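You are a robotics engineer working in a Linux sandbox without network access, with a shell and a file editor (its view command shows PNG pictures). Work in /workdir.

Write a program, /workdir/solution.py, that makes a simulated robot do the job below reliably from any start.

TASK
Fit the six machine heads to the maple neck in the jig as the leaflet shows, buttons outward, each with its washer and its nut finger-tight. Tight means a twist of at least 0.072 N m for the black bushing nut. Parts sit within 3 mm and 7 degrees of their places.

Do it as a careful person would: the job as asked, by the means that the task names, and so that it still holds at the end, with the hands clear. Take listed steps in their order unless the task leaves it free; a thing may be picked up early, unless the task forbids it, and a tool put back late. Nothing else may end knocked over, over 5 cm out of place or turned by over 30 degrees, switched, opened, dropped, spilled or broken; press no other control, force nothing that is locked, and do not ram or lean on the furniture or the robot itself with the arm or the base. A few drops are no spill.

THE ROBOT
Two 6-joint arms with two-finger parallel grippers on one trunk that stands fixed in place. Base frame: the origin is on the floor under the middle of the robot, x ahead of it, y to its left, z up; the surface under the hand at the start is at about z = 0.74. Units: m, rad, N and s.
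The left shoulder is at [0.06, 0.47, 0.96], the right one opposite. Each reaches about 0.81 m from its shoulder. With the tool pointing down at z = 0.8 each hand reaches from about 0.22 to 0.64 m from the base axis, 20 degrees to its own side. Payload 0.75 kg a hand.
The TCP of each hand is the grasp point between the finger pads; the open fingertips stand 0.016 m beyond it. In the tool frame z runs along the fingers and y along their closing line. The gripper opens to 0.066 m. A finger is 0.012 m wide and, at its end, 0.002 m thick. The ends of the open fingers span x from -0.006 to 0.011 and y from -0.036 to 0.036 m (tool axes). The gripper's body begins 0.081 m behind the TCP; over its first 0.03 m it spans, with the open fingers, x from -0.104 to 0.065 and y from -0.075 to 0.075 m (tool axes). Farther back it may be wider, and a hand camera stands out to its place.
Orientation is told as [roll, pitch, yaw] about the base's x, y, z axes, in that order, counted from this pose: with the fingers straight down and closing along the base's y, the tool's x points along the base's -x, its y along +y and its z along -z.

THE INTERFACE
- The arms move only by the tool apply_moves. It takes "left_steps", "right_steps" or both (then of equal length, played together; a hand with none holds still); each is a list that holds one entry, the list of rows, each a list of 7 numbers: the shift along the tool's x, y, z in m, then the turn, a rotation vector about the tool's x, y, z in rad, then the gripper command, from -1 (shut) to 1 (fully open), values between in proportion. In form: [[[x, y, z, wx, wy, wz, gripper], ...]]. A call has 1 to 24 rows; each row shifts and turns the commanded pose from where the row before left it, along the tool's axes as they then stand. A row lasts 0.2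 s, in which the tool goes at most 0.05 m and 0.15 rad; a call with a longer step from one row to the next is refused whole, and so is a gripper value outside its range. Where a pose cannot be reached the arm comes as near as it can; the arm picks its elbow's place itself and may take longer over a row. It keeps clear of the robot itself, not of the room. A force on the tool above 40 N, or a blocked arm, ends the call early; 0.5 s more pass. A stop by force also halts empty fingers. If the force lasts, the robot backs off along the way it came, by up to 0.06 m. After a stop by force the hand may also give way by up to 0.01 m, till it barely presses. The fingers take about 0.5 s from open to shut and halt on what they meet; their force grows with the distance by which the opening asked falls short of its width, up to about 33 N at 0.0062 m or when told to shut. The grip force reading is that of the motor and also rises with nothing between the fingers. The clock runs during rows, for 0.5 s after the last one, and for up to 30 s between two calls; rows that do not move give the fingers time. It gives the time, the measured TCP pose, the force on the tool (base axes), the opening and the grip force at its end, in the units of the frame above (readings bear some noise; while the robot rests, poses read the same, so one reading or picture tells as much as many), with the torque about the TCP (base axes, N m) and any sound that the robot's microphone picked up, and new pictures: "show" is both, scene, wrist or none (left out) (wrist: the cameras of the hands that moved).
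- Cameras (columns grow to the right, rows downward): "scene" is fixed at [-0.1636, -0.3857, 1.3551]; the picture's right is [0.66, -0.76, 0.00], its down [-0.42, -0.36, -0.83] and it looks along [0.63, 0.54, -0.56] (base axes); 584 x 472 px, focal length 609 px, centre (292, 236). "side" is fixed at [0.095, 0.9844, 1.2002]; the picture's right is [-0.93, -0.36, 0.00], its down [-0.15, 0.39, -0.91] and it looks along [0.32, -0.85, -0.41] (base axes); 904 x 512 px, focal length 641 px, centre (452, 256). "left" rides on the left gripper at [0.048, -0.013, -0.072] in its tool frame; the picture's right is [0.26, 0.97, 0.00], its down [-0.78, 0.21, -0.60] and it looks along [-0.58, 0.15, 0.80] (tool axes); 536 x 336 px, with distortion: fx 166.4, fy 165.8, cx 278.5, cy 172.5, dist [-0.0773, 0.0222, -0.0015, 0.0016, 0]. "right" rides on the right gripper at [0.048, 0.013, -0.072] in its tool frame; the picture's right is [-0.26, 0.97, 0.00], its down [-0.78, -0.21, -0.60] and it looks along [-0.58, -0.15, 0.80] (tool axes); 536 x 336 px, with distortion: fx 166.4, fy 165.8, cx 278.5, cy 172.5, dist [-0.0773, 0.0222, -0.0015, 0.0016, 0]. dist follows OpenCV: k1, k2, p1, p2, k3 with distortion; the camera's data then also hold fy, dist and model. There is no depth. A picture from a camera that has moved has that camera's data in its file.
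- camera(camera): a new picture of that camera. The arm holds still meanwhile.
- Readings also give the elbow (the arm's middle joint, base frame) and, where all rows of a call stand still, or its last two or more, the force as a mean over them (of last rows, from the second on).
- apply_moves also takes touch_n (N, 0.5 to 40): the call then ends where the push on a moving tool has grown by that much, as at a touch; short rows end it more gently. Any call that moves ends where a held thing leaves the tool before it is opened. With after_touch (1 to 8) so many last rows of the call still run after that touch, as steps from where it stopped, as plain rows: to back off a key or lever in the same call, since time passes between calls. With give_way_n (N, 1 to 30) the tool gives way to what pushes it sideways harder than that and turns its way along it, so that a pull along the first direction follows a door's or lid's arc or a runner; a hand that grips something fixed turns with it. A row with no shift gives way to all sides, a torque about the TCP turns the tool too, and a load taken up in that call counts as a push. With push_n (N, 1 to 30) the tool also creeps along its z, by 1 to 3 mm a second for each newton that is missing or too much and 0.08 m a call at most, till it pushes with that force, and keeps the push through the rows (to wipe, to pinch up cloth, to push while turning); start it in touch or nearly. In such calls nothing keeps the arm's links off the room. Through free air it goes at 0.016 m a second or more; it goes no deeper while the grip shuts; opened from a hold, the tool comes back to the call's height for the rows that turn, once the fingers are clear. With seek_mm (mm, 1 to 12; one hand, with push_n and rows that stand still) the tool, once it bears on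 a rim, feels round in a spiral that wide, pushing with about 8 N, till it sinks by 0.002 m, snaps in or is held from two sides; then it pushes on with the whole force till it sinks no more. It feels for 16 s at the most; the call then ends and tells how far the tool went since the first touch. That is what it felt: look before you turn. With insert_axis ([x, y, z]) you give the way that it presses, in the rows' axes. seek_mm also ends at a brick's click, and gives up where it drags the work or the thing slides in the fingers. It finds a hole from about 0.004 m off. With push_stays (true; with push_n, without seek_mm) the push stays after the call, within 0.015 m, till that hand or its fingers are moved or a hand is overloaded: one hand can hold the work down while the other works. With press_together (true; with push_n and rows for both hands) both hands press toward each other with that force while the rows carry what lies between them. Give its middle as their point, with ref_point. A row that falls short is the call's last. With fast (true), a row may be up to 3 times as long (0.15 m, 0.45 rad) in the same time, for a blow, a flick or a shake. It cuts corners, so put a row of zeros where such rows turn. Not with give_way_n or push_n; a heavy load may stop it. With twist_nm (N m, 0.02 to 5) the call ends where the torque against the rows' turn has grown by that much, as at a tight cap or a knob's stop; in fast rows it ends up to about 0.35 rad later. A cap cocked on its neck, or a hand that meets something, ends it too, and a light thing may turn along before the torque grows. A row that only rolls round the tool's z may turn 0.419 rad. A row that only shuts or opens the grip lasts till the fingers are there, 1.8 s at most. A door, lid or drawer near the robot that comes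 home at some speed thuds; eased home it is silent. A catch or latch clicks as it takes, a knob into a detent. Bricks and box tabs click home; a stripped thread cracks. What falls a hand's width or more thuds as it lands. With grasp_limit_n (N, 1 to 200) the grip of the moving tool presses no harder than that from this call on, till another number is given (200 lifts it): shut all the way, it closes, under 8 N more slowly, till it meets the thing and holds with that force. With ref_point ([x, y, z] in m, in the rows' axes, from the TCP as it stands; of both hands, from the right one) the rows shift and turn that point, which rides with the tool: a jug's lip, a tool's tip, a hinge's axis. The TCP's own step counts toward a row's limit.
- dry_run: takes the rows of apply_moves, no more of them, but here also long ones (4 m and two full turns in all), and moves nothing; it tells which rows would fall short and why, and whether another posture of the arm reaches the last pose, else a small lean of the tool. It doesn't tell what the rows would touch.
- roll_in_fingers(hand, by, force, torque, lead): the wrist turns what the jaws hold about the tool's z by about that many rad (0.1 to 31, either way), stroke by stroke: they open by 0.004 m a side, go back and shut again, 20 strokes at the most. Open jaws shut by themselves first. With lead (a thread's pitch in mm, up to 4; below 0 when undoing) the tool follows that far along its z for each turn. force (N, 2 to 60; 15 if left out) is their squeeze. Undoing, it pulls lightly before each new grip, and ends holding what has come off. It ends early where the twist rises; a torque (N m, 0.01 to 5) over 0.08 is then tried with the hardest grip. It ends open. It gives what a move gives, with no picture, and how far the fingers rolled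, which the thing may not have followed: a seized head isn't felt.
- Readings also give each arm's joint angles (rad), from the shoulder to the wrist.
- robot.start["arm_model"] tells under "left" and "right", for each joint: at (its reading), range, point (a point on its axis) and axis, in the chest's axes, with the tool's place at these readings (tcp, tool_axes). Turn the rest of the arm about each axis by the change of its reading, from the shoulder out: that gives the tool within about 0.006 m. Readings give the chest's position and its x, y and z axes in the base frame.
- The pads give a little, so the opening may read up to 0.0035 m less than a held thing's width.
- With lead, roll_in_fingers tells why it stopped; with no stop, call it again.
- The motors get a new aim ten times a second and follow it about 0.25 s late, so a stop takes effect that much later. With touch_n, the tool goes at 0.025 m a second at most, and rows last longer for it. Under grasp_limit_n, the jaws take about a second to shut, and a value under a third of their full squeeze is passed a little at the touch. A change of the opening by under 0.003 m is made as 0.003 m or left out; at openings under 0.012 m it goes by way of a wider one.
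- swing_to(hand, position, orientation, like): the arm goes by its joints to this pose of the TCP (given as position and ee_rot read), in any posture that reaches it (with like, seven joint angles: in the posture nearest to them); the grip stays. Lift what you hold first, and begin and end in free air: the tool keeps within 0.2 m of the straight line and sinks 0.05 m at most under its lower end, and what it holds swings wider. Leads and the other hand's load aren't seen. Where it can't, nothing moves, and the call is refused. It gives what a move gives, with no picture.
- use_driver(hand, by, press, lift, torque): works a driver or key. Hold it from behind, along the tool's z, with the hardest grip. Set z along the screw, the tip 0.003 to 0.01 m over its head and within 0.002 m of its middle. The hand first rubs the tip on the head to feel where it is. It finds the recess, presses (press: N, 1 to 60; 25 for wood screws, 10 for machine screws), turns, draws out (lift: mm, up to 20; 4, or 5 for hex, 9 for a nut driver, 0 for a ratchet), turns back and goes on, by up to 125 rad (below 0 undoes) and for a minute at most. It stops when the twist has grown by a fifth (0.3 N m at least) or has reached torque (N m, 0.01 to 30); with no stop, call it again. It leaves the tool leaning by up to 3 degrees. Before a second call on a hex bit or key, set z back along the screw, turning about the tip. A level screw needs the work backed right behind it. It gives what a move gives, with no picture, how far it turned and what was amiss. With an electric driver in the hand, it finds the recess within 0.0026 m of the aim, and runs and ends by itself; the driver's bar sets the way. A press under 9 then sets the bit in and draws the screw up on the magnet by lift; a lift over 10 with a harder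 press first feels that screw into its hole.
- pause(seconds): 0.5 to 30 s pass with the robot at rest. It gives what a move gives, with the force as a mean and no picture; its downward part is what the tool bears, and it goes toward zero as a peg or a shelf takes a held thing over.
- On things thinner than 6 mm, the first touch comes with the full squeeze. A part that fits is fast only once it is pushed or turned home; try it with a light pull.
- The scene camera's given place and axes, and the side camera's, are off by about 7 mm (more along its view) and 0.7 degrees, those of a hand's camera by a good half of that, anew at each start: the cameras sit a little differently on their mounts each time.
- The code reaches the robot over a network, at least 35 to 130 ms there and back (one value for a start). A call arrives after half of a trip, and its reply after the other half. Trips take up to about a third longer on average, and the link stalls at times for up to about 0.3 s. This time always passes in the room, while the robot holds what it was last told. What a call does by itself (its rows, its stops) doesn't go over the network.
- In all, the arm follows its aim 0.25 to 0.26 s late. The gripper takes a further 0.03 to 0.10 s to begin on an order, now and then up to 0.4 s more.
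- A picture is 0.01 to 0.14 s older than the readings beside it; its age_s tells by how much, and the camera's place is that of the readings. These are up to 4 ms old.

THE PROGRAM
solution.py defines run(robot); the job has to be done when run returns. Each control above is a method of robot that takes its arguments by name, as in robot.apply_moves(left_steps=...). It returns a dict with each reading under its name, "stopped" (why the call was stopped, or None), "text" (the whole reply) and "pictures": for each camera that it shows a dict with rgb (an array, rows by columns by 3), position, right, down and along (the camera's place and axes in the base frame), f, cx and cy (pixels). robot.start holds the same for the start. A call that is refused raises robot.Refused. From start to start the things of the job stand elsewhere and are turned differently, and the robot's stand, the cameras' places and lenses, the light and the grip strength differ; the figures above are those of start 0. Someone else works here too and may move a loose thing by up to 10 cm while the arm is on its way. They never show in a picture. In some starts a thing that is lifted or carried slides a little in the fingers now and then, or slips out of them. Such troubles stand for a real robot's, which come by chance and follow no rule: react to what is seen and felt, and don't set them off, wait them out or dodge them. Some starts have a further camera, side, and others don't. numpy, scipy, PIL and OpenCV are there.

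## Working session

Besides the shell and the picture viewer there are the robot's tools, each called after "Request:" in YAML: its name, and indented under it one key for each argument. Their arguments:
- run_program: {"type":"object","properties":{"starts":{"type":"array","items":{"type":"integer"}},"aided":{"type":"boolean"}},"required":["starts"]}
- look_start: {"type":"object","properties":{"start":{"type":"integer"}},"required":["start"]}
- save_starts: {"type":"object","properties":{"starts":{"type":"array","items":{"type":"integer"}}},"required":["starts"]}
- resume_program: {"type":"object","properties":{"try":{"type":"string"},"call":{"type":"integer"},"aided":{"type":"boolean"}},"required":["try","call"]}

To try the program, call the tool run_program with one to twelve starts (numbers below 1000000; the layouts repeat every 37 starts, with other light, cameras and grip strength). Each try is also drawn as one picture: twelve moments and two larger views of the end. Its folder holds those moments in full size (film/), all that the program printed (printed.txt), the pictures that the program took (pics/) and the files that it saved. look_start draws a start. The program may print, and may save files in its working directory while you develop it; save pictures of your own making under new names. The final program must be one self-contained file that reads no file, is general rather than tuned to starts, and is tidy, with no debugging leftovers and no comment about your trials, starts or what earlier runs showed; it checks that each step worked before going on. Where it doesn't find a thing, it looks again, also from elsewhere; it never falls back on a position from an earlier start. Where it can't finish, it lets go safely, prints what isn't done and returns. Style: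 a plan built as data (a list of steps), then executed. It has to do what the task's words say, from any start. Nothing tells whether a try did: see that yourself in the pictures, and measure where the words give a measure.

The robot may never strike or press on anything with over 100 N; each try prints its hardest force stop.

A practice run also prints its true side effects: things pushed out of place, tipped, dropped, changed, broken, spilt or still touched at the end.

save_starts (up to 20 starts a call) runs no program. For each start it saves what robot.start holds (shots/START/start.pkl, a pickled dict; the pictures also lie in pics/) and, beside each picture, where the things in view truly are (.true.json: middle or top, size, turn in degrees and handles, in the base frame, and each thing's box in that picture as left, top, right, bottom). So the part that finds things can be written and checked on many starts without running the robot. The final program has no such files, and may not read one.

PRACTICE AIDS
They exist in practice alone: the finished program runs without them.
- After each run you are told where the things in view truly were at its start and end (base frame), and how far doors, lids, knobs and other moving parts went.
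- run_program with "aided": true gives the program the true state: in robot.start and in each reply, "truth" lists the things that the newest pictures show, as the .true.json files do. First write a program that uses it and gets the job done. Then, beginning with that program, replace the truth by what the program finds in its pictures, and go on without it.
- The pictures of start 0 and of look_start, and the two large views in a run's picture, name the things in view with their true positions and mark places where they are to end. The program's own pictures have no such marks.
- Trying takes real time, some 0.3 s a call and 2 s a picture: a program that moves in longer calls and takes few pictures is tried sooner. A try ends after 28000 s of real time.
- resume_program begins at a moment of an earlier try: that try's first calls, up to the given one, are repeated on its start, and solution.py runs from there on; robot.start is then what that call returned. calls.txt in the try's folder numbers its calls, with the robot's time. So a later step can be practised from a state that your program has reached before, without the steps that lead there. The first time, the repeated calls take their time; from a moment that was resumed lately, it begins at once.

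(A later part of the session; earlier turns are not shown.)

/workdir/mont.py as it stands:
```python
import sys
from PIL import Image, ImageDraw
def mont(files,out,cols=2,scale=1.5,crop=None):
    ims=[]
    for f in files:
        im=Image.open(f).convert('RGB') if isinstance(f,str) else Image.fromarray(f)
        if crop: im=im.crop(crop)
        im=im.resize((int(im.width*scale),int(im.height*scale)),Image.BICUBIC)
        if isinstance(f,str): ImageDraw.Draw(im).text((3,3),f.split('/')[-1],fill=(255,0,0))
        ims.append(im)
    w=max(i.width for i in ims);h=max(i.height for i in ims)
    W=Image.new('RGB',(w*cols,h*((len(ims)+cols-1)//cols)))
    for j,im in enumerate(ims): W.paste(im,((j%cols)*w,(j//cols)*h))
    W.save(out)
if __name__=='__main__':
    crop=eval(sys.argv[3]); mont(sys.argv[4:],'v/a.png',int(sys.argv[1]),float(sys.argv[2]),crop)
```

View /workdir/v/a.png

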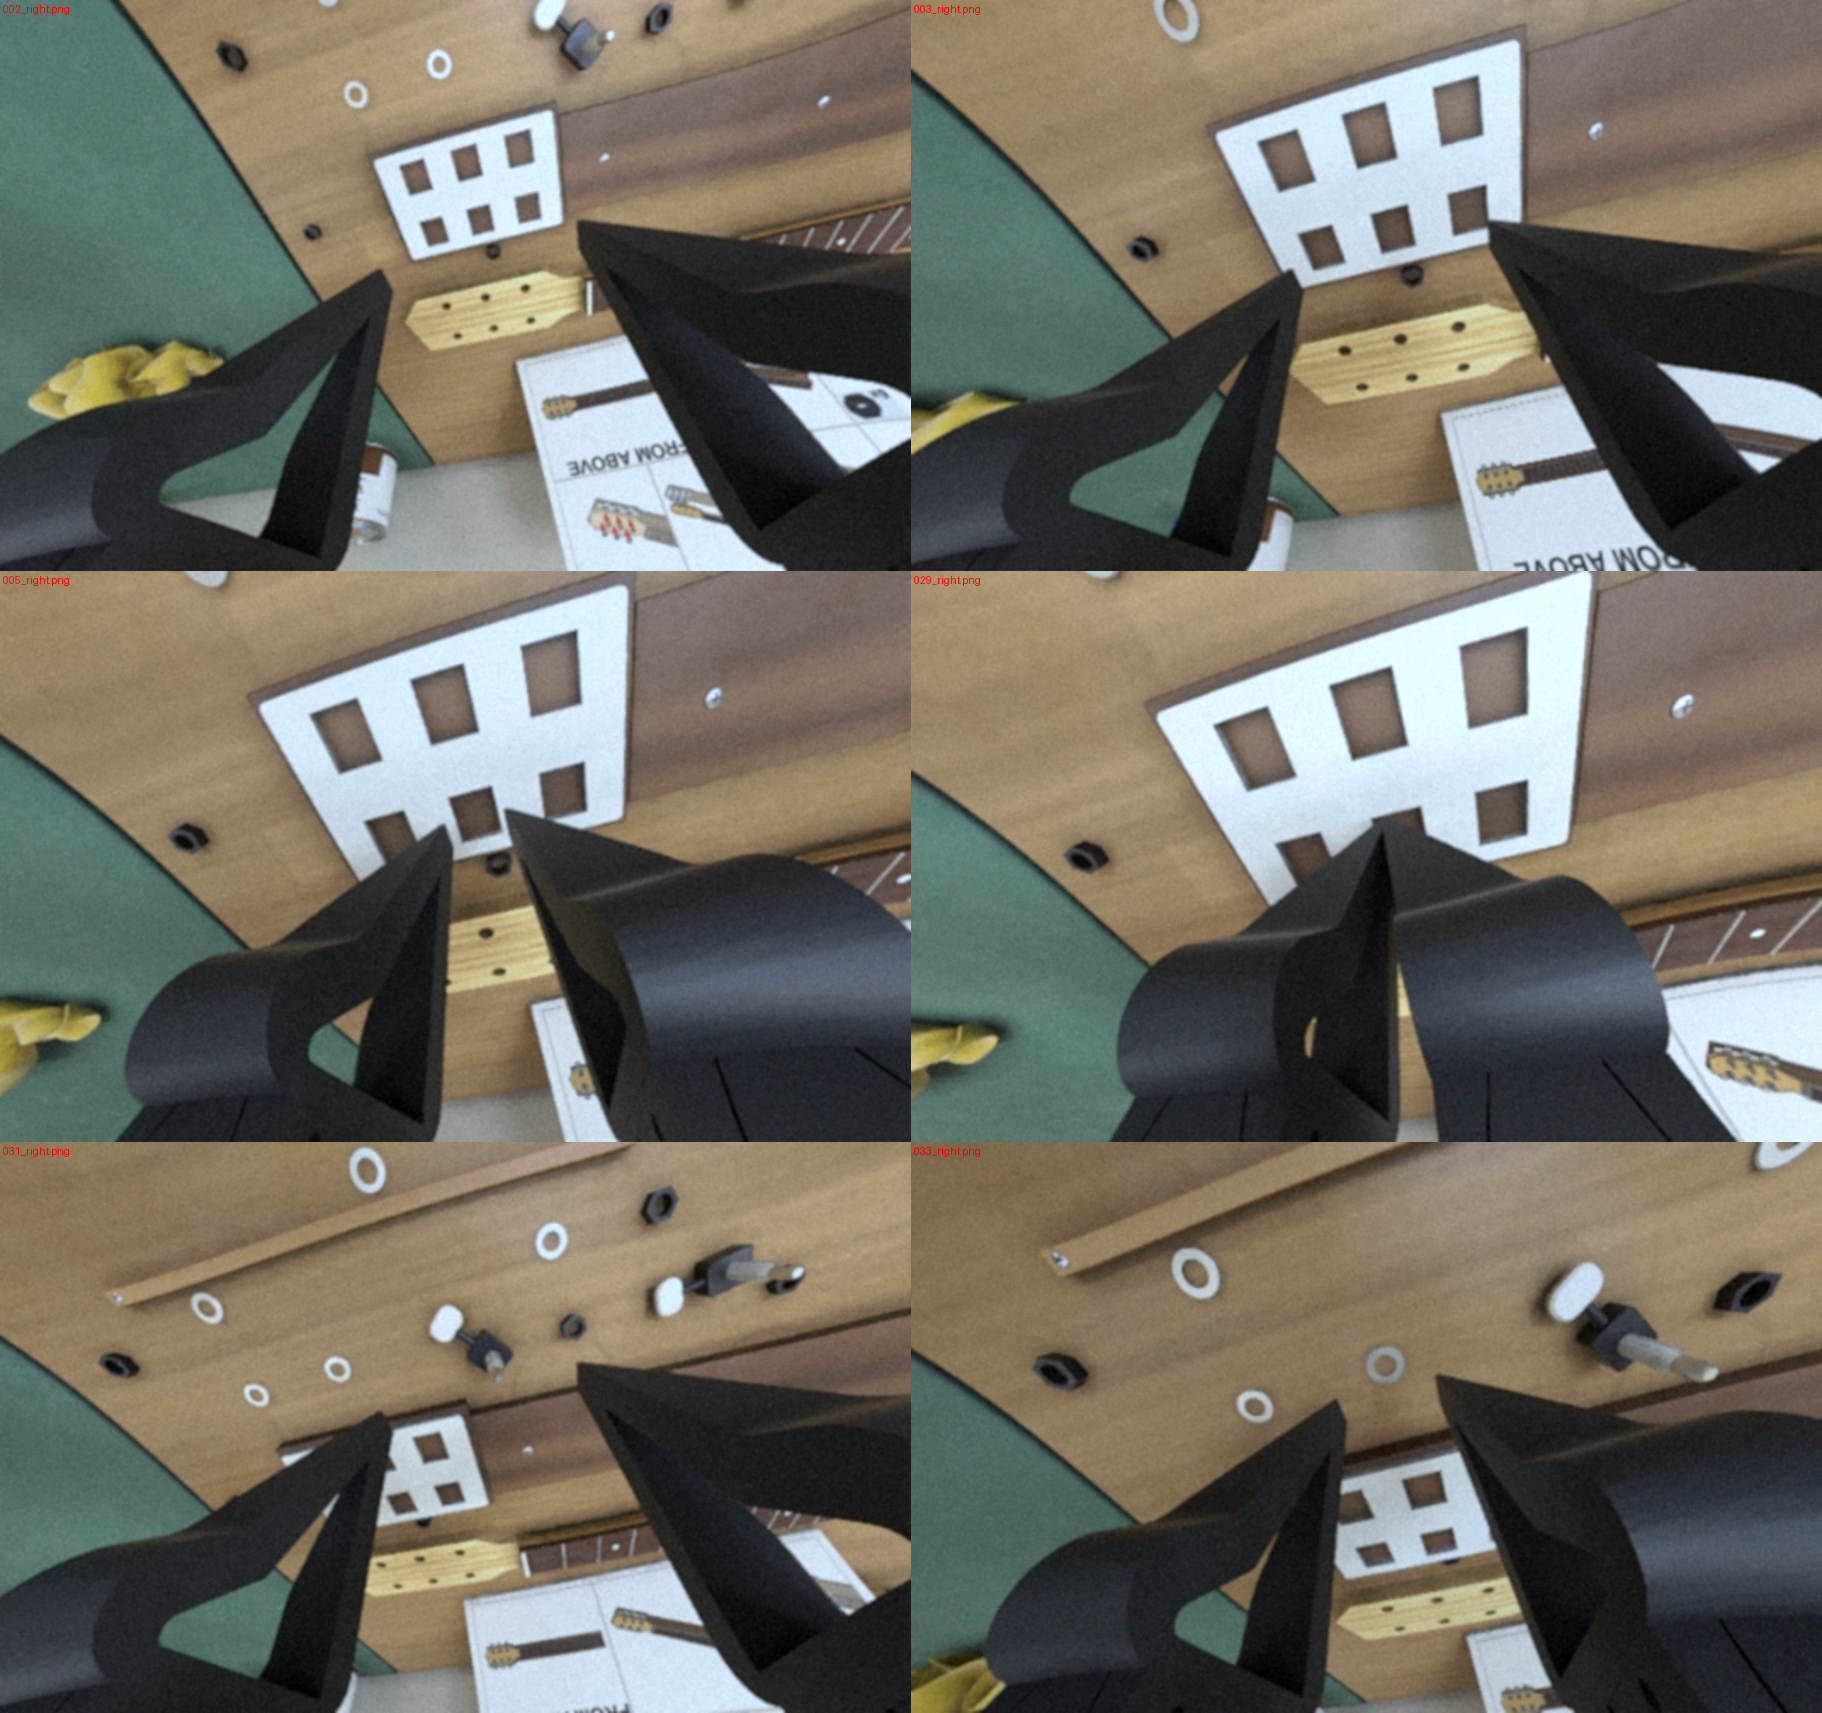

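```bash
cd /workdir; cat > geo.py <<'E'
import numpy as np, cv2, pickle, json
def proj(c,P):
    P=np.asarray(P,float); d=P-np.asarray(c['position'])
    x=d@np.asarray(c['right']);y=d@np.asarray(c['down']);z=d@np.asarray(c['along'])
    z=np.where(z<1e-3,np.nan,z)
    x=x/z;y=y/z
    if 'dist' in c:
        k1,k2,p1,p2,k3=c['dist'];r2=x*x+y*y
        s=1+k1*r2+k2*r2*r2
        x,y=x*s+2*p1*x*y+p2*(r2+2*x*x),y*s+p1*(r2+2*y*y)+2*p2*x*y
    return np.stack([c['f']*x+c['cx'],c.get('fy',c['f'])*y+c['cy']],-1)
def top(c,z,x0,x1,y0,y1,res):
    xs=np.arange(x1,x0,-res);ys=np.arange(y1,y0,-res)
    X,Y=np.meshgrid(xs,ys,indexing='ij')
    uv=np.nan_to_num(proj(c,np.stack([X,Y,np.full_like(X,z)],-1)),nan=-10).astype(np.float32)
    return cv2.remap(c['rgb'],uv[...,0],uv[...,1],cv2.INTER_LINEAR)
E
cat > t1.py <<'E'
from geo import *
import glob
res=0.001
T=np.full((90,130),1,np.float32)
out=[]
for i in range(37):
    s=pickle.load(open(f'shots/{i}/start.pkl','rb'))
    n=[t for f in glob.glob(f'shots/{i}/pics/*.true.json') for t in json.load(open(f))['things'] if 'neck' in t['name']][0]
    best=[]
    for cam in('scene','side'):
        im=top(s[cam],0.757,0.3,0.8,-0.4,0.3,res).astype(np.float32)
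        w=im.min(2)/255
        T=np.zeros((104,150),np.float32); T[9:95,12:138]=1
        for a in(-22,22):
            for b in(-38,0,38): T[52+a-10:52+a+10,75+b-10:75+b+10]=0
        m=cv2.matchTemplate(w,T,cv2.TM_CCOEFF_NORMED); _,v,_,l=cv2.minMaxLoc(m)
        best.append((round(v,2),0.8-(l[1]+52)*res,0.3-(l[0]+75)*res))
    v,x,y=max(best)
    dl=np.hypot(x-0.06,y-0.47);dr=np.hypot(x-0.06,y+0.47)
    print(i,v,'jig %.3f %.3f'%(x,y),'neck-jig %.3f %.3f'%(n['centre'][0]-x,n['centre'][1]-y),'dl %.3f dr %.3f'%(dl,dr),'neck from L %.3f'%np.hypot(n['centre'][0]-.06,n['centre'][1]-.47), s['left']['f'],s['left']['dist'][:2],s['right']['f'])
    out.append((x,y))
np.save('v/jigs.npy',out)
E
python3 t1.py
```

```text
Traceback (most recent call last):
  File "/workdir/t1.py", line 11, in <module>
    im=top(s[cam],0.757,0.3,0.8,-0.4,0.3,res).astype(np.float32)
           ~^^^^^
KeyError: 'scene'
```

```bash
cd /workdir; python3 -c "
import pickle
s=pickle.load(open('shots/0/start.pkl','rb')); print(s.keys(), s['pictures'].keys())"; sed -i "s/top(s\[cam\]/top(s['pictures'][cam]/; s/s\['left'\]/s['pictures']['left']/g; s/s\['right'\]/s['pictures']['right']/g" t1.py; python3 t1.py
```

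```text
dict_keys(['stopped', 'text', 't', 'left_position', 'left_ee_rot', 'left_ft_force', 'left_torque', 'left_gripper_width', 'left_grasp_force', 'left_joint angles', 'left_elbow', 'right_position', 'right_ee_rot', 'right_ft_force', 'right_torque', 'right_gripper_width', 'right_grasp_force', 'right_joint angles', 'right_elbow', 'chest position', 'chest axes', 'pictures', 'arm_model']) dict_keys(['scene', 'right', 'left', 'side'])
0 0.67 jig 0.453 -0.036 neck-jig 0.139 0.216 dl 0.641 dr 0.585 neck from L 0.606 166.4 [-0.0773  0.0222] 166.4
1 0.79 jig 0.429 -0.006 neck-jig 0.171 0.228 dl 0.602 dr 0.593 neck from L 0.594 166.4 [-0.0773  0.0222] 166.4
2 0.59 jig 0.465 -0.005 neck-jig 0.133 0.183 dl 0.624 dr 0.617 neck from L 0.612 166.4 [-0.0773  0.0222] 166.4
3 0.68 jig 0.460 -0.049 neck-jig 0.115 0.319 dl 0.655 dr 0.581 neck from L 0.552 166.4 [-0.0773  0.0222] 166.4
4 0.65 jig 0.500 -0.106 neck-jig 0.135 0.186 dl 0.725 dr 0.571 neck from L 0.695 166.4 [-0.0773  0.0222] 166.4
5 0.74 jig 0.525 -0.079 neck-jig 0.111 0.207 dl 0.719 dr 0.608 neck from L 0.670 166.4 [-0.0773  0.0222] 166.4
6 0.72 jig 0.516 -0.106 neck-jig 0.135 0.195 dl 0.735 dr 0.583 neck from L 0.703 166.4 [-0.0773  0.0222] 166.4
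7 0.64 jig 0.609 -0.041 neck-jig 0.125 0.297 dl 0.750 dr 0.697 neck from L 0.707 166.4 [-0.0773  0.0222] 166.4
8 0.66 jig 0.456 -0.045 neck-jig 0.133 0.163 dl 0.650 dr 0.581 neck from L 0.635 166.4 [-0.0773  0.0222] 166.4
9 0.8 jig 0.556 0.081 neck-jig 0.128 0.188 dl 0.630 dr 0.741 neck from L 0.656 166.4 [-0.0773  0.0222] 166.4
10 0.66 jig 0.411 0.002 neck-jig 0.120 0.167 dl 0.585 dr 0.588 neck from L 0.559 166.4 [-0.0773  0.0222] 166.4
11 0.76 jig 0.502 -0.055 neck-jig 0.153 0.232 dl 0.686 dr 0.606 neck from L 0.663 166.4 [-0.0773  0.0222] 166.4
12 0.72 jig 0.493 -0.075 neck-jig 0.144 0.294 dl 0.696 dr 0.586 neck from L 0.629 166.4 [-0.0773  0.0222] 166.4
13 0.65 jig 0.455 -0.056 neck-jig 0.142 0.314 dl 0.658 dr 0.572 neck from L 0.577 166.4 [-0.0773  0.0222] 166.4
14 0.59 jig 0.465 -0.096 neck-jig 0.123 0.239 dl 0.696 dr 0.551 neck from L 0.621 166.4 [-0.0773  0.0222] 166.4
15 0.7 jig 0.415 -0.102 neck-jig 0.136 0.276 dl 0.673 dr 0.511 neck from L 0.573 166.4 [-0.0773  0.0222] 166.4
16 0.63 jig 0.464 0.004 neck-jig 0.128 0.252 dl 0.617 dr 0.623 neck from L 0.573 166.4 [-0.0773  0.0222] 166.4
17 0.57 jig 0.574 -0.047 neck-jig 0.097 0.223 dl 0.729 dr 0.666 neck from L 0.678 166.4 [-0.0773  0.0222] 166.4
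18 0.47 jig 0.484 -0.060 neck-jig 0.105 0.218 dl 0.679 dr 0.590 neck from L 0.614 166.4 [-0.0773  0.0222] 166.4
19 0.75 jig 0.493 -0.097 neck-jig 0.149 0.235 dl 0.713 dr 0.572 neck from L 0.670 166.4 [-0.0773  0.0222] 166.4
20 0.67 jig 0.410 -0.013 neck-jig 0.124 0.261 dl 0.596 dr 0.576 neck from L 0.523 166.4 [-0.0773  0.0222] 166.4
21 0.69 jig 0.454 -0.089 neck-jig 0.152 0.319 dl 0.684 dr 0.548 neck from L 0.596 166.4 [-0.0773  0.0222] 166.4
22 0.64 jig 0.508 0.000 neck-jig 0.114 0.248 dl 0.649 dr 0.649 neck from L 0.604 166.4 [-0.0773  0.0222] 166.4
23 0.58 jig 0.575 -0.105 neck-jig 0.114 0.233 dl 0.772 dr 0.631 neck from L 0.716 166.4 [-0.0773  0.0222] 166.4
24 0.7 jig 0.404 -0.088 neck-jig 0.134 0.246 dl 0.656 dr 0.514 neck from L 0.571 166.4 [-0.0773  0.0222] 166.4
25 1.0 jig 0.532 -0.323 neck-jig 0.152 0.539 dl 0.923 dr 0.494 neck from L 0.674 166.4 [-0.0773  0.0222] 166.4
26 0.68 jig 0.458 -0.033 neck-jig 0.103 0.036 dl 0.641 dr 0.591 neck from L 0.685 166.4 [-0.0773  0.0222] 166.4
27 0.73 jig 0.477 -0.325 neck-jig 0.216 0.554 dl 0.898 dr 0.441 neck from L 0.677 166.4 [-0.0773  0.0222] 166.4
28 0.62 jig 0.470 -0.095 neck-jig 0.130 0.211 dl 0.698 dr 0.556 neck from L 0.646 166.4 [-0.0773  0.0222] 166.4
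29 0.68 jig 0.456 0.010 neck-jig 0.133 0.212 dl 0.607 dr 0.622 neck from L 0.584 166.4 [-0.0773  0.0222] 166.4
30 0.68 jig 0.461 -0.105 neck-jig 0.109 0.200 dl 0.701 dr 0.542 neck from L 0.633 166.4 [-0.0773  0.0222] 166.4
31 0.65 jig 0.522 0.011 neck-jig 0.104 0.254 dl 0.651 dr 0.667 neck from L 0.602 166.4 [-0.0773  0.0222] 166.4
32 0.57 jig 0.455 0.056 neck-jig 0.118 0.279 dl 0.572 dr 0.658 neck from L 0.530 166.4 [-0.0773  0.0222] 166.4
33 0.79 jig 0.502 -0.019 neck-jig 0.135 0.121 dl 0.659 dr 0.631 neck from L 0.684 166.4 [-0.0773  0.0222] 166.4
34 0.52 jig 0.461 0.065 neck-jig 0.128 0.246 dl 0.570 dr 0.669 neck from L 0.552 166.4 [-0.0773  0.0222] 166.4
35 0.68 jig 0.478 -0.135 neck-jig 0.119 0.179 dl 0.735 dr 0.536 neck from L 0.685 166.4 [-0.0773  0.0222] 166.4
36 0.64 jig 0.557 0.011 neck-jig 0.128 0.195 dl 0.677 dr 0.692 neck from L 0.678 166.4 [-0.0773  0.0222] 166.4
```

```bash
cd /workdir
cat > kin.py <<'E'
import numpy as np
from scipy.spatial.transform import Rotation as Rot
R0=np.diag([-1.,1,-1])
def rmat(rpy): return Rot.from_euler('xyz',rpy).as_matrix()@R0
def rodr(w):
    t=np.linalg.norm(w)
    if t<1e-12: return np.eye(3)
    k=w/t;K=np.array([[0,-k[2],k[1]],[k[2],0,-k[0]],[-k[1],k[0],0]])
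    return np.eye(3)+np.sin(t)*K+(1-np.cos(t))*K@K
def rlog(R): return Rot.from_matrix(R).as_rotvec()
IDX=[0,1,3,4,5,6]
class Arm:
    def __init__(s,m):
        s.q0=np.array(m['at'])[IDX];s.ax=np.array(m['axis'])[IDX];s.ax/=np.linalg.norm(s.ax,axis=1)[:,None]
        s.pt=np.array(m['point'])[IDX]+[0,0,.96];s.p=np.array(m['tcp'])+[0,0,.96]
        s.R=Rot.from_matrix(np.array(m['tool_axes']).T).as_matrix();s.rng=np.array(m['range'])[IDX]
    def fk(s,q,jac=False):
        R=np.eye(3);t=np.zeros(3);A=[];P=[]
        for i in range(6):
            A.append(R@s.ax[i]);P.append(R@s.pt[i]+t)
            Ri=rodr(s.ax[i]*(q[i]-s.q0[i]));t=R@(s.pt[i]-Ri@s.pt[i])+t;R=R@Ri
        p=R@s.p+t;R=R@s.R
        if not jac: return p,R
        A=np.array(A);P=np.array(P)
        return p,R,np.vstack([np.cross(A,p-P).T,A.T]),A,P
    def ik(s,p,R,q):
        q=np.array(q,float)
        for _ in range(30):
            p1,R1,J,_,_=s.fk(q,True);e=np.r_[p-p1,rlog(R@R1.T)]
            if np.abs(e).max()<1e-7:break
            q+=np.linalg.solve(J.T@J+1e-7*np.eye(6),J.T@e)
        return q
E
cat > t2.py <<'E'
from kin import *
import pickle
np.set_printoptions(precision=1,suppress=True,linewidth=200)
s=pickle.load(open('shots/0/start.pkl','rb'))
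arms={h:Arm(s['arm_model'][h]) for h in('left','right')}
for h in arms:
    p,R,J,A,P=arms[h].fk(np.zeros(6),True)
    with np.printoptions(precision=4): print(h,p,R,A,P,sep='\n')
L=pickle.load(open('runs/003_start0/log.pkl','rb'))
for h,p,rpy,r in L:
    a=arms[h];q=np.array(r[h+'_joint angles'])[IDX]
    pf,Rf=a.fk(q)
    qc=a.ik(p,rmat(rpy),q)
    print(h,'fk err',(pf-r[h+'_position'])*1000,rlog(Rf@rmat(r[h+'_ee_rot']).T)*1000,'q',q*1000,'cmd-q',(qc-q)*1000)
E
python3 t2.py
```

```text
left
[0.1195 0.47   1.7597]
[[ 1.      0.0009 -0.0009]
 [-0.0009  1.     -0.    ]
 [ 0.0009  0.      1.    ]]
[[ 0.      0.     -1.    ]
 [ 0.0001  1.      0.    ]
 [ 0.0001  1.      0.    ]
 [ 0.0001  0.     -1.    ]
 [ 0.0002  1.      0.    ]
 [ 0.0001  0.     -1.    ]]
[[0.06   0.47   0.912 ]
 [0.06   0.47   0.96  ]
 [0.1196 0.47   1.26  ]
 [0.1195 0.47   1.46  ]
 [0.1196 0.47   1.56  ]
 [0.1196 0.4701 1.6647]]
right
[ 0.1194 -0.47    1.7598]
[[ 1.     -0.0011 -0.0009]
 [ 0.0011  1.      0.    ]
 [ 0.0009 -0.      1.    ]]
[[ 0.      0.      1.    ]
 [-0.      1.      0.    ]
 [-0.      1.     -0.    ]
 [-0.0001 -0.0001  1.    ]
 [-0.0001  1.     -0.    ]
 [-0.0001  0.      1.    ]]
[[ 0.06   -0.47    0.9119]
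 [ 0.06   -0.47    0.96  ]
 [ 0.1196 -0.47    1.26  ]
 [ 0.1196 -0.47    1.46  ]
 [ 0.1195 -0.4701  1.56  ]
 [ 0.1195 -0.47    1.6648]]
left fk err [-0.1  0.5 -0.2] [ 2.   1.7 -0.5] q [ 394.  -68. 2032.   10. 1182.  387.] cmd-q [-1.7 -8.5  4.9 -9.8  0.1  4.5]
right fk err [-0.1  0.9  0.3] [ 1.2 -1.9  1.1] q [ 826.  929.  541.    0. 1670.  826.] cmd-q [ -3.7 -13.4  33.6   0.6 -17.9  -4.5]
right fk err [-0.1 -0.2 -0.4] [-0.3 -0.5  1.1] q [ 791. 1096.  518.    0. 1538.  789.] cmd-q [ -5.7   3.1  -1.3   0.5 -11.6  -4.6]
right fk err [0.1 0.5 0.3] [ 1.3 -0.7  0.8] q [ 791. 1119.  553.    3. 1461.  789.] cmd-q [ -5.7   4.1  16.4  -2.5 -11.3  -4.6]
right fk err [-0.5  0.2 -0.1] [-1.4  0.9  0.8] q [ 791. 1126.  552.    3. 1463.  789.] cmd-q [-6.9  3.5  4.7 -2.5 -6.9 -5.8]
right fk err [0.2 0.1 0.3] [-0.1 -0.4 -1.2] q [ 789. 1138.  534.    3. 1470.  789.] cmd-q [-6.  -1.9  9.4 -2.5 -7.3 -7. ]
right fk err [-0.1  0.2  0.5] [-0.1 -0.4  0.8] q [ 787. 1150.  510.    3. 1482.  787.] cmd-q [ -5.2  -7.   19.6  -2.5 -12.4  -6.2]
right fk err [ 0.6 -0.3 -0.6] [ 0.6 -1.1 -1.1] q [ 785. 1157.  499.    3. 1485.  785.] cmd-q [-4.4 -6.8 16.2 -2.5 -8.2 -5.3]
right fk err [ 0.1 -0.3  0.1] [-0.8  0.3 -0.1] q [ 785. 1164.  485.    3. 1494.  784.] cmd-q [-5.6 -6.2 15.1 -2.5 -9.7 -5.5]
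right fk err [0.3 0.1 0.6] [ 0.6 -1.1 -0.1] q [ 785. 1164.  483.    3. 1494.  784.] cmd-q [ -4.4 -13.8  32.2  -2.5 -17.2  -4.3]
right fk err [-0.2 -0.1 -0.7] [-1.6  1.1 -0.1] q [ 785. 1162.  496.    3. 1489.  784.] cmd-q [ -3.2 -19.   33.6  -2.5 -19.4  -3.2]
right fk err [-0.1  0.   0.1] [-0.2 -0.3 -0.1] q [ 785. 1161.  499.    3. 1485.  784.] cmd-q [ -2.  -24.9  44.4  -2.5 -22.3  -2. ]
right fk err [-0.2  0.1 -0.4] [ 1.   0.5 -1.2] q [ 785. 1159.  522.    3. 1475.  785.] cmd-q [ -0.9 -29.5  34.7  -2.5 -18.9  -1.8]
right fk err [-0.2  0.1 -0.3] [ 1.   0.5 -1.2] q [ 785. 1159.  522.    3. 1475.  785.] cmd-q [  0.3 -35.9  47.4  -2.5 -25.3  -0.6]
right fk err [-0.1  0.1 -0.3] [ 1.   0.5 -1.2] q [ 785. 1159.  522.    3. 1475.  785.] cmd-q [  1.5 -29.5  34.7  -2.5 -18.9   0.6]
right fk err [-0.3  0.5 -0.1] [ 0.4 -0.9  0.8] q [ 787. 1161.  515.    3. 1478.  785.] cmd-q [  0.7 -24.9  28.4  -2.5 -15.3   1.8]
right fk err [0.6 0.3 0.6] [ 2.5 -2.   0.8] q [ 787. 1162.  497.    3. 1485.  787.] cmd-q [  1.9 -19.   32.6  -2.5 -15.4   0.9]
right fk err [-0.3  0.2  0.5] [-0.2 -0.3  0.9] q [ 789. 1162.  494.    3. 1489.  789.] cmd-q [  1.1 -11.8  21.2  -2.5 -12.2   0.1]
right fk err [-0.4  0.4  0.1] [-0.8  0.3  0.9] q [ 791. 1169.  475.    3. 1499.  791.] cmd-q [  0.2 -11.2  25.1  -2.5 -14.7  -0.7]
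right fk err [-0.3  0.5 -0.2] [-0.1 -0.4  0.9] q [ 791. 1169.  476.    3. 1497.  791.] cmd-q [ -0.9 -18.8  39.2  -2.5 -20.2  -1.9]
right fk err [-0.   0.4 -0.1] [-0.8 -1.1  1. ] q [ 791. 1169.  476.    2. 1497.  791.] cmd-q [ -2.1 -26.   53.6  -1.5 -27.4  -3.1]
right fk err [-0.4  0.3 -0.3] [-0.8  0.8  0.9] q [ 791. 1166.  494.    2. 1489.  791.] cmd-q [ -3.3 -29.9  49.4  -1.5 -26.3  -4.2]
right fk err [-0.6  0.4  0.5] [-0.9 -0.2  0.9] q [ 791. 1162.  520.    2. 1477.  791.] cmd-q [ -4.5 -32.5  36.7  -1.5 -20.9  -5.4]
right fk err [-0.1  0.7 -0.1] [-0.2 -1.   0.8] q [ 791. 1161.  536.    2. 1468.  791.] cmd-q [ -5.7 -37.9  33.4  -1.5 -18.3  -6.6]
right fk err [ 0.  -0.4 -0.7] [ 0.2 -0.1 -2.6] q [ 787. 1161.  539.    5. 1466.  789.] cmd-q [ -1.7 -37.9  30.4  -4.5 -16.3  -4.6]
right fk err [-0.5  0.3 -0.2] [0.5 0.  1.4] q [1018. 1201.  253.    2. 1686. 1011.] cmd-q [   4.9 -212.9  424.6   -1.4 -209.6   10.9]
right fk err [0.1 0.3 0.1] [1.4 0.7 0.3] q [ 927.  731. 1204.    2. 1230.  930.] cmd-q [ 10.1 -22.   -5.2  -1.4   4.3   6. ]
right fk err [-0.4 -0.2 -0.2] [-0.2  0.4  1.1] q [ 927.  792. 1260.    0. 1080.  927.] cmd-q [ 10.1  16.  -13.7   0.7   7.8   8.9]
right fk err [-0.1  0.2  0. ] [ 0.7 -0.3  1.1] q [ 929.  726. 1222.    5. 1220.  927.] cmd-q [  8.1 -17.  -23.2  -4.4  14.3   9. ]
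right fk err [-0.6  0.1 -0.9] [-0.5 -0.8  1.6] q [ 737. 1222.  246.    5. 1665.  740.] cmd-q [   -72.  -12453.6  24947.1     -4.6 -12484.2    -75.8]
```

```bash
cd /workdir; cat > lib0.py <<'E'
import numpy as np, pickle, time, os, sys
from scipy.spatial.transform import Rotation as Rot
np.set_printoptions(precision=1,suppress=True,linewidth=200)
R0=np.diag([-1.,1,-1])
def rmat(rpy): return Rot.from_euler('xyz',rpy).as_matrix()@R0
def rexp(w): return Rot.from_rotvec(w).as_matrix()
def rlog(R): return Rot.from_matrix(R).as_rotvec()
def Rz(a): c,s=np.cos(a),np.sin(a); return np.array([[c,-s,0],[s,c,0],[0,0,1.]])
def Ry(a): c,s=np.cos(a),np.sin(a); return np.array([[c,0,s],[0,1.,0],[-s,0,c]])
IDX=[0,1,3,4,5,6]
SH={'left':np.array([.06,.47,.96]),'right':np.array([.06,-.47,.96])}
SG={'left':np.array([-1,1,1,-1,1,-1.]),'right':np.ones(6)}
UA=np.array([.05955,0,.3]);LF=.3;LT=.1997
def fk(h,q,jac=False):
    q=np.asarray(q)*SG[h]
    R1=Rz(q[0]);R2=R1@Ry(q[1]);e=SH[h]+R2@UA;R3=R2@Ry(q[2]);w=e+R3[:,2]*LF
    R4=R3@Rz(q[3]);R5=R4@Ry(q[4]);R=R5@Rz(q[5]);p=w+R[:,2]*LT
    if not jac:return p,R
    A=np.array([R1[:,2],R1[:,1],R1[:,1],R3[:,2],R4[:,1],R[:,2]])*SG[h][:,None];P=np.array([SH[h],SH[h],e,w,w,w])
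    return p,R,np.vstack([np.cross(A,p-P).T,A.T])
def ik(h,p,R,near=None):
    w=p-R[:,2]*LT-SH[h];q1=np.arctan2(w[1],w[0]);r=np.hypot(w[0],w[1]);d=np.linalg.norm(w);L=np.linalg.norm(UA);b=np.arctan2(UA[0],UA[2])
    c=(d*d-L*L-LF*LF)/(2*L*LF)
    if abs(c)>1:return None
    e=np.arccos(c);q3=e+b;q2=np.arctan2(r,w[2])-np.arctan2(LF*np.sin(e),L+LF*np.cos(e))-b
    M=(Rz(q1)@Ry(q2+q3)).T@R
    q5=np.arccos(np.clip(M[2,2],-1,1));q4=np.arctan2(M[1,2],M[0,2]);q6=np.arctan2(M[2,1],-M[2,0])
    return np.array([q1,q2,q3,q4,q5,q6])*SG[h]
def qmeas(h,r):
    q=np.array(r[h+'_joint angles'])[IDX];p,R,J=fk(h,q,True)
    e=np.r_[np.array(r[h+'_position'])-p,rlog(rmat(r[h+'_ee_rot'])@R.T)]
    W=np.r_[[1e4]*3,[1e3]*3];A=np.vstack([J*W[:,None],np.eye(6)*1e3])
    return q+np.linalg.lstsq(A,np.r_[e*W,np.zeros(6)],rcond=None)[0]
LOG=[]
class Dev:
    def __init__(s,robot):
        s.robot=robot;s.r=robot.start
        s.cmd={h:(np.array(robot.start[h+'_position']),rmat(robot.start[h+'_ee_rot'])) for h in('left','right')}
        s.g={'left':1,'right':1}
    def rows(s,h,poses,g,step=0.04):
        rows=[];p0,Ra=s.cmd[h]
        for p,R in poses:
            rv=rlog(Ra.T@R)
            n=int(max(1,np.ceil(np.linalg.norm(p-p0)/step),np.ceil(np.linalg.norm(rv)/0.14)))
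            Rc=Ra
            for i in range(n):
                rows.append([*(Rc.T@(p-p0)/n),*(rv/n),g]);Rc=Rc@rexp(rv/n)
            p0,Ra=p,R
        s.cmd[h]=(p0,Ra)
        return [list(map(float,r)) for r in rows]
    def path(s,h,poses,g=None,still=0,step=0.04,tag='',**kw):
        g=s.g[h] if g is None else g;s.g[h]=g
        rows=s.rows(h,poses,g,step)+[[0.]*6+[g]]*still
        while rows:
            k=dict(kw)
            if len(rows)>24:k.pop('show',None)
            s.r=s.robot.apply_moves(**{h+'_steps':[rows[:24]]},**k);rows=rows[24:]
        LOG.append((tag,h,s.cmd[h],s.r))
        return s.r
    def goq(s,h,q,**kw): return s.path(h,[fk(h,q)],**kw)
    def go(s,h,p,R,**kw): return s.path(h,[(np.array(p,float),R)],**kw)
    def save(s): pickle.dump(LOG,open('log.pkl','wb'))
def tool(az,tilt=0): return Rz(az)@Ry(-tilt)@R0
E
cat > exp.py <<'E'
def run(robot):
    try: print(os.listdir('/workdir'))
    except Exception as e: print(e)
    d=Dev(robot)
    d.go('left',[0.35,0.35,0.95],R0)
    h='right'
    for p,R in(([0.40,-0.12,0.88],tool(.8)),([0.53,-0.03,0.88],tool(.75,.45))):
        q0=ik(h,np.array(p),R);print('q0',q0*1000)
        def rep(tag,qc,r):
            q=qmeas(h,r);J=fk(h,q,True)[2]
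            print(tag,r['t'],'cmd',(qc-q0)*1000,'q',(q-q0)*1000,'e',(qc-q)*1000,'tau',J.T@np.r_[r[h+'_ft_force'],r[h+'_torque']],r['stopped'] or '')
        rep('go',q0,d.goq(h,q0))
        for i in range(3): rep('pause',q0,robot.pause(seconds=2))
        amp=np.array([3,7,-9,3,5,3])*1e-3
        for k in list(range(1,8))+list(range(6,-8,-1))+list(range(-6,1)):
            rep('st',q0+amp*k,d.goq(h,q0+amp*k))
        for i in range(2): rep('pause',q0,robot.pause(seconds=5))
        for sg in(1,-1):
            d.goq(h,q0+amp*7*sg)
            poses=[]
            for k in(-6,5,-4,3,-2,1,0): poses+=[fk(h,q0+amp*k*sg)]*2
            rep('dither',q0,d.path(h,poses))
    d.save()
E
cat lib0.py exp.py > solution.py; python3 -c "
from lib0 import *
L=pickle.load(open('runs/003_start0/log.pkl','rb'))
for h,p,rpy,r in L[:3]+L[-3:]:
    q=qmeas(h,r);print((q-np.array(r[h+'_joint angles'])[IDX])*1000,(fk(h,q)[0]-r[h+'_position'])*1000,(ik(h,*fk(h,q))-q)*1000)"
```

```text
[ 0.5 -0.3 -0.4  1.  -1.2  0.6] [0. 0. 0.] [ 0. -0.  0. -0.  0.  0.]
[-1.2  0.1  1.1 -0.2  1.1  0.4] [0.  0.1 0. ] [ 0.  0.  0. -0. -0.  0.]
[-0.1 -0.3 -0.5  0.2 -0.3  0.9] [-0. -0. -0.] [ 0.  0. -0.  0.  0. -0.]
[-0.5  0.3 -1.1 -0.2 -0.7  0.8] [-0.  -0.1  0. ] [-0. -0.  0.  0.  0. -0.]
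[-0.5  0.2 -0.1 -0.2 -0.1  0.8] [-0. -0.  0.] [ 0. -0.  0.  0.  0.  0.]
[-0.9 -1.  -0.8  0.1 -0.4  0.8] [-0.1 -0.1 -0. ] [ 0. -0.  0. -0. -0. -0.]
```

Request:
run_program:
  starts: [0]

```text
start 0: the program ran to its end; ended at 103 s after 77 calls; force stops 0; side effects: none; picture: runs/004_start0/film.png
truly, at the start (base frame, m): maple guitar neck middle [0.592, 0.18, 0.753], turned -90.0 degrees; black machine head middle [0.371, 0.18, 0.763], turned -167.0 degrees; steel washer middle [0.286, 0.175, 0.741], turned 82.0 degrees; black machine head middle [0.343, 0.553, 0.763], turned -58.0 degrees; steel washer middle [0.332, 0.098, 0.741], turned 90.0 degrees; black machine head middle [0.335, 0.483, 0.763], turned 79.0 degrees; steel washer middle [0.37, -0.048, 0.741], turned 105.0 degrees; black machine head middle [0.323, 0.3, 0.763], turned -69.0 degrees; steel washer middle [0.372, -0.113, 0.741], turned 55.0 degrees; black machine head middle [0.337, 0.412, 0.763], turned -165.0 degrees; steel washer middle [0.281, 0.013, 0.741], turned 95.0 degrees; black machine head middle [0.373, 0.043, 0.763], turned 131.0 degrees; steel washer middle [0.314, -0.106, 0.741], turned 92.0 degrees; black bushing nut middle [0.328, 0.155, 0.743], turned -115.0 degrees; black bushing nut middle [0.383, 0.237, 0.743], turned -56.0 degrees; black bushing nut middle [0.381, 0.106, 0.743], turned 37.0 degrees
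truly, at the end (base frame, m): maple guitar neck middle [0.592, 0.18, 0.753], turned -90.0 degrees; black machine head middle [0.371, 0.18, 0.763], turned -167.0 degrees; steel washer middle [0.286, 0.175, 0.741], turned 82.0 degrees; black machine head middle [0.343, 0.553, 0.763], turned -58.0 degrees; steel washer middle [0.332, 0.098, 0.741], turned 90.0 degrees; black machine head middle [0.335, 0.483, 0.763], turned 79.0 degrees; steel washer middle [0.37, -0.048, 0.741], turned 105.0 degrees; black machine head middle [0.323, 0.3, 0.763], turned -69.0 degrees; steel washer middle [0.372, -0.113, 0.741], turned 55.0 degrees; black machine head middle [0.337, 0.412, 0.763], turned -165.0 degrees; steel washer middle [0.281, 0.013, 0.741], turned 95.0 degrees; black machine head middle [0.373, 0.043, 0.763], turned 131.0 degrees; steel washer middle [0.314, -0.106, 0.741], turned 92.0 degrees; black bushing nut middle [0.328, 0.155, 0.743], turned -115.0 degrees; black bushing nut middle [0.383, 0.237, 0.743], turned -56.0 degrees; black bushing nut middle [0.381, 0.106, 0.743], turned 37.0 degrees
.8   4.1] tau [-0.2 -0.6 -4.  -0.1 -3.2 -0. ] 
st 75.2 cmd [ -9. -21.  27.  -9. -15.  -9.] q [ -4.6  10.7  14.   -1.4  -4.6 -12. ] e [ -4.4 -31.7  13.   -7.6 -10.4   3. ] tau [ 0.2 -0.6 -4.   0.2 -3.2  0.1] 
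st 76.0 cmd [-12. -28.  36. -12. -20. -12.] q [ -8.7   4.3  16.8  -1.9  -4.1 -13.3] e [ -3.3 -32.3  19.2 -10.1 -15.9   1.3] tau [ 0.1 -0.6 -4.   0.  -3.3  0. ] 
st 77.0 cmd [-15. -35.  45. -15. -25. -15.] q [ -9.7  -3.6  32.5  -7.5 -16.9 -15.7] e [ -5.3 -31.4  12.5  -7.5  -8.1   0.7] tau [ 0.  -0.8 -4.4  0.1 -3.4  0.1] 
st 77.7 cmd [-18. -42.  54. -18. -30. -18.] q [-15.7  -6.3  34.6  -7.8 -16.5 -20.8] e [ -2.3 -35.7  19.4 -10.2 -13.5   2.8] tau [-0.3 -0.2 -3.6 -0.1 -3.   0. ] 
st 78.5 cmd [-21. -49.  63. -21. -35. -21.] q [-16.3 -15.7  48.  -14.8 -25.7 -20.2] e [ -4.7 -33.3  15.   -6.2  -9.3  -0.8] tau [-0.  -0.3 -3.9  0.1 -3.1  0.1] 
st 79.3 cmd [-18. -42.  54. -18. -30. -18.] q [-16.9 -15.1  46.7  -7.3 -25.5 -24.3] e [ -1.1 -26.9   7.3 -10.7  -4.5   6.3] tau [-0.3  2.4  0.8 -0.2 -0.4 -0.1] 
st 80.0 cmd [-15. -35.  45. -15. -25. -15.] q [-16.8 -15.3  46.5  -7.3 -25.5 -24.3] e [  1.8 -19.7  -1.5  -7.7   0.5   9.3] tau [-0.3  2.   1.  -0.1  0.  -0. ] 
st 80.8 cmd [-12. -28.  36. -12. -20. -12.] q [-16.7 -15.2  29.   -3.4  -9.7 -22.7] e [  4.7 -12.8   7.   -8.6 -10.3  10.7] tau [ 0.2  1.4  2.8 -0.1  1.8 -0.1] 
st 81.5 cmd [ -9. -21.  27.  -9. -15.  -9.] q [-11.8 -15.4  25.4  -3.1 -10.  -19.1] e [ 2.8 -5.6  1.6 -5.9 -5.  10.1] tau [-0.   1.8  3.4  0.   2.2 -0. ] 
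st 82.3 cmd [ -6. -14.  18.  -6. -10.  -6.] q [ -8.4 -15.1  21.8  -3.1  -7.8  -6.5] e [ 2.4  1.1 -3.8 -2.9 -2.2  0.5] tau [-0.6  1.6  3.5 -0.2  2.4 -0. ] 
st 83.1 cmd [-3. -7.  9. -3. -5. -3.] q [-7.2 -8.1  6.4  0.1  3.8 -5.5] e [ 4.2  1.1  2.6 -3.1 -8.8  2.5] tau [ 0.   1.5  3.9 -0.1  2.7 -0.1] 
st 83.9 cmd [0. 0. 0. 0. 0. 0.] q [-2.3 -1.8  2.2  0.1  4.2 -1.3] e [ 2.3  1.8 -2.2 -0.1 -4.2  1.3] tau [-0.5  1.8  4.1 -0.2  2.9 -0. ] 
pause 89.4 cmd [0. 0. 0. 0. 0. 0.] q [-0.9 -0.7 -2.5 -0.1  4.6  0.7] e [ 0.9  0.7  2.5  0.1 -4.6 -0.7] tau [-0.3  0.9  2.7 -0.   1.9  0. ] 
pause 95.0 cmd [0. 0. 0. 0. 0. 0.] q [-0.4  1.  -5.4 -0.5  5.8  2.1] e [ 0.4 -1.   5.4  0.5 -5.8 -2.1] tau [-0.2  0.8  2.  -0.   1.5  0. ] 
dither 99.1 cmd [0. 0. 0. 0. 0. 0.] q [ 2.7 10.   1.8  4.7  3.1  0.1] e [ -2.7 -10.   -1.8  -4.7  -3.1  -0.1] tau [-0.4  2.1  3.1  0.   1.8  0.1] 
dither 103.2 cmd [0. 0. 0. 0. 0. 0.] q [-3.  12.2  0.9  9.2  0.5 -8.8] e [  3.  -12.2  -0.9  -9.2  -0.5   8.8] tau [ 0.2 -0.3 -1.   0.1 -0.6  0. ]
```

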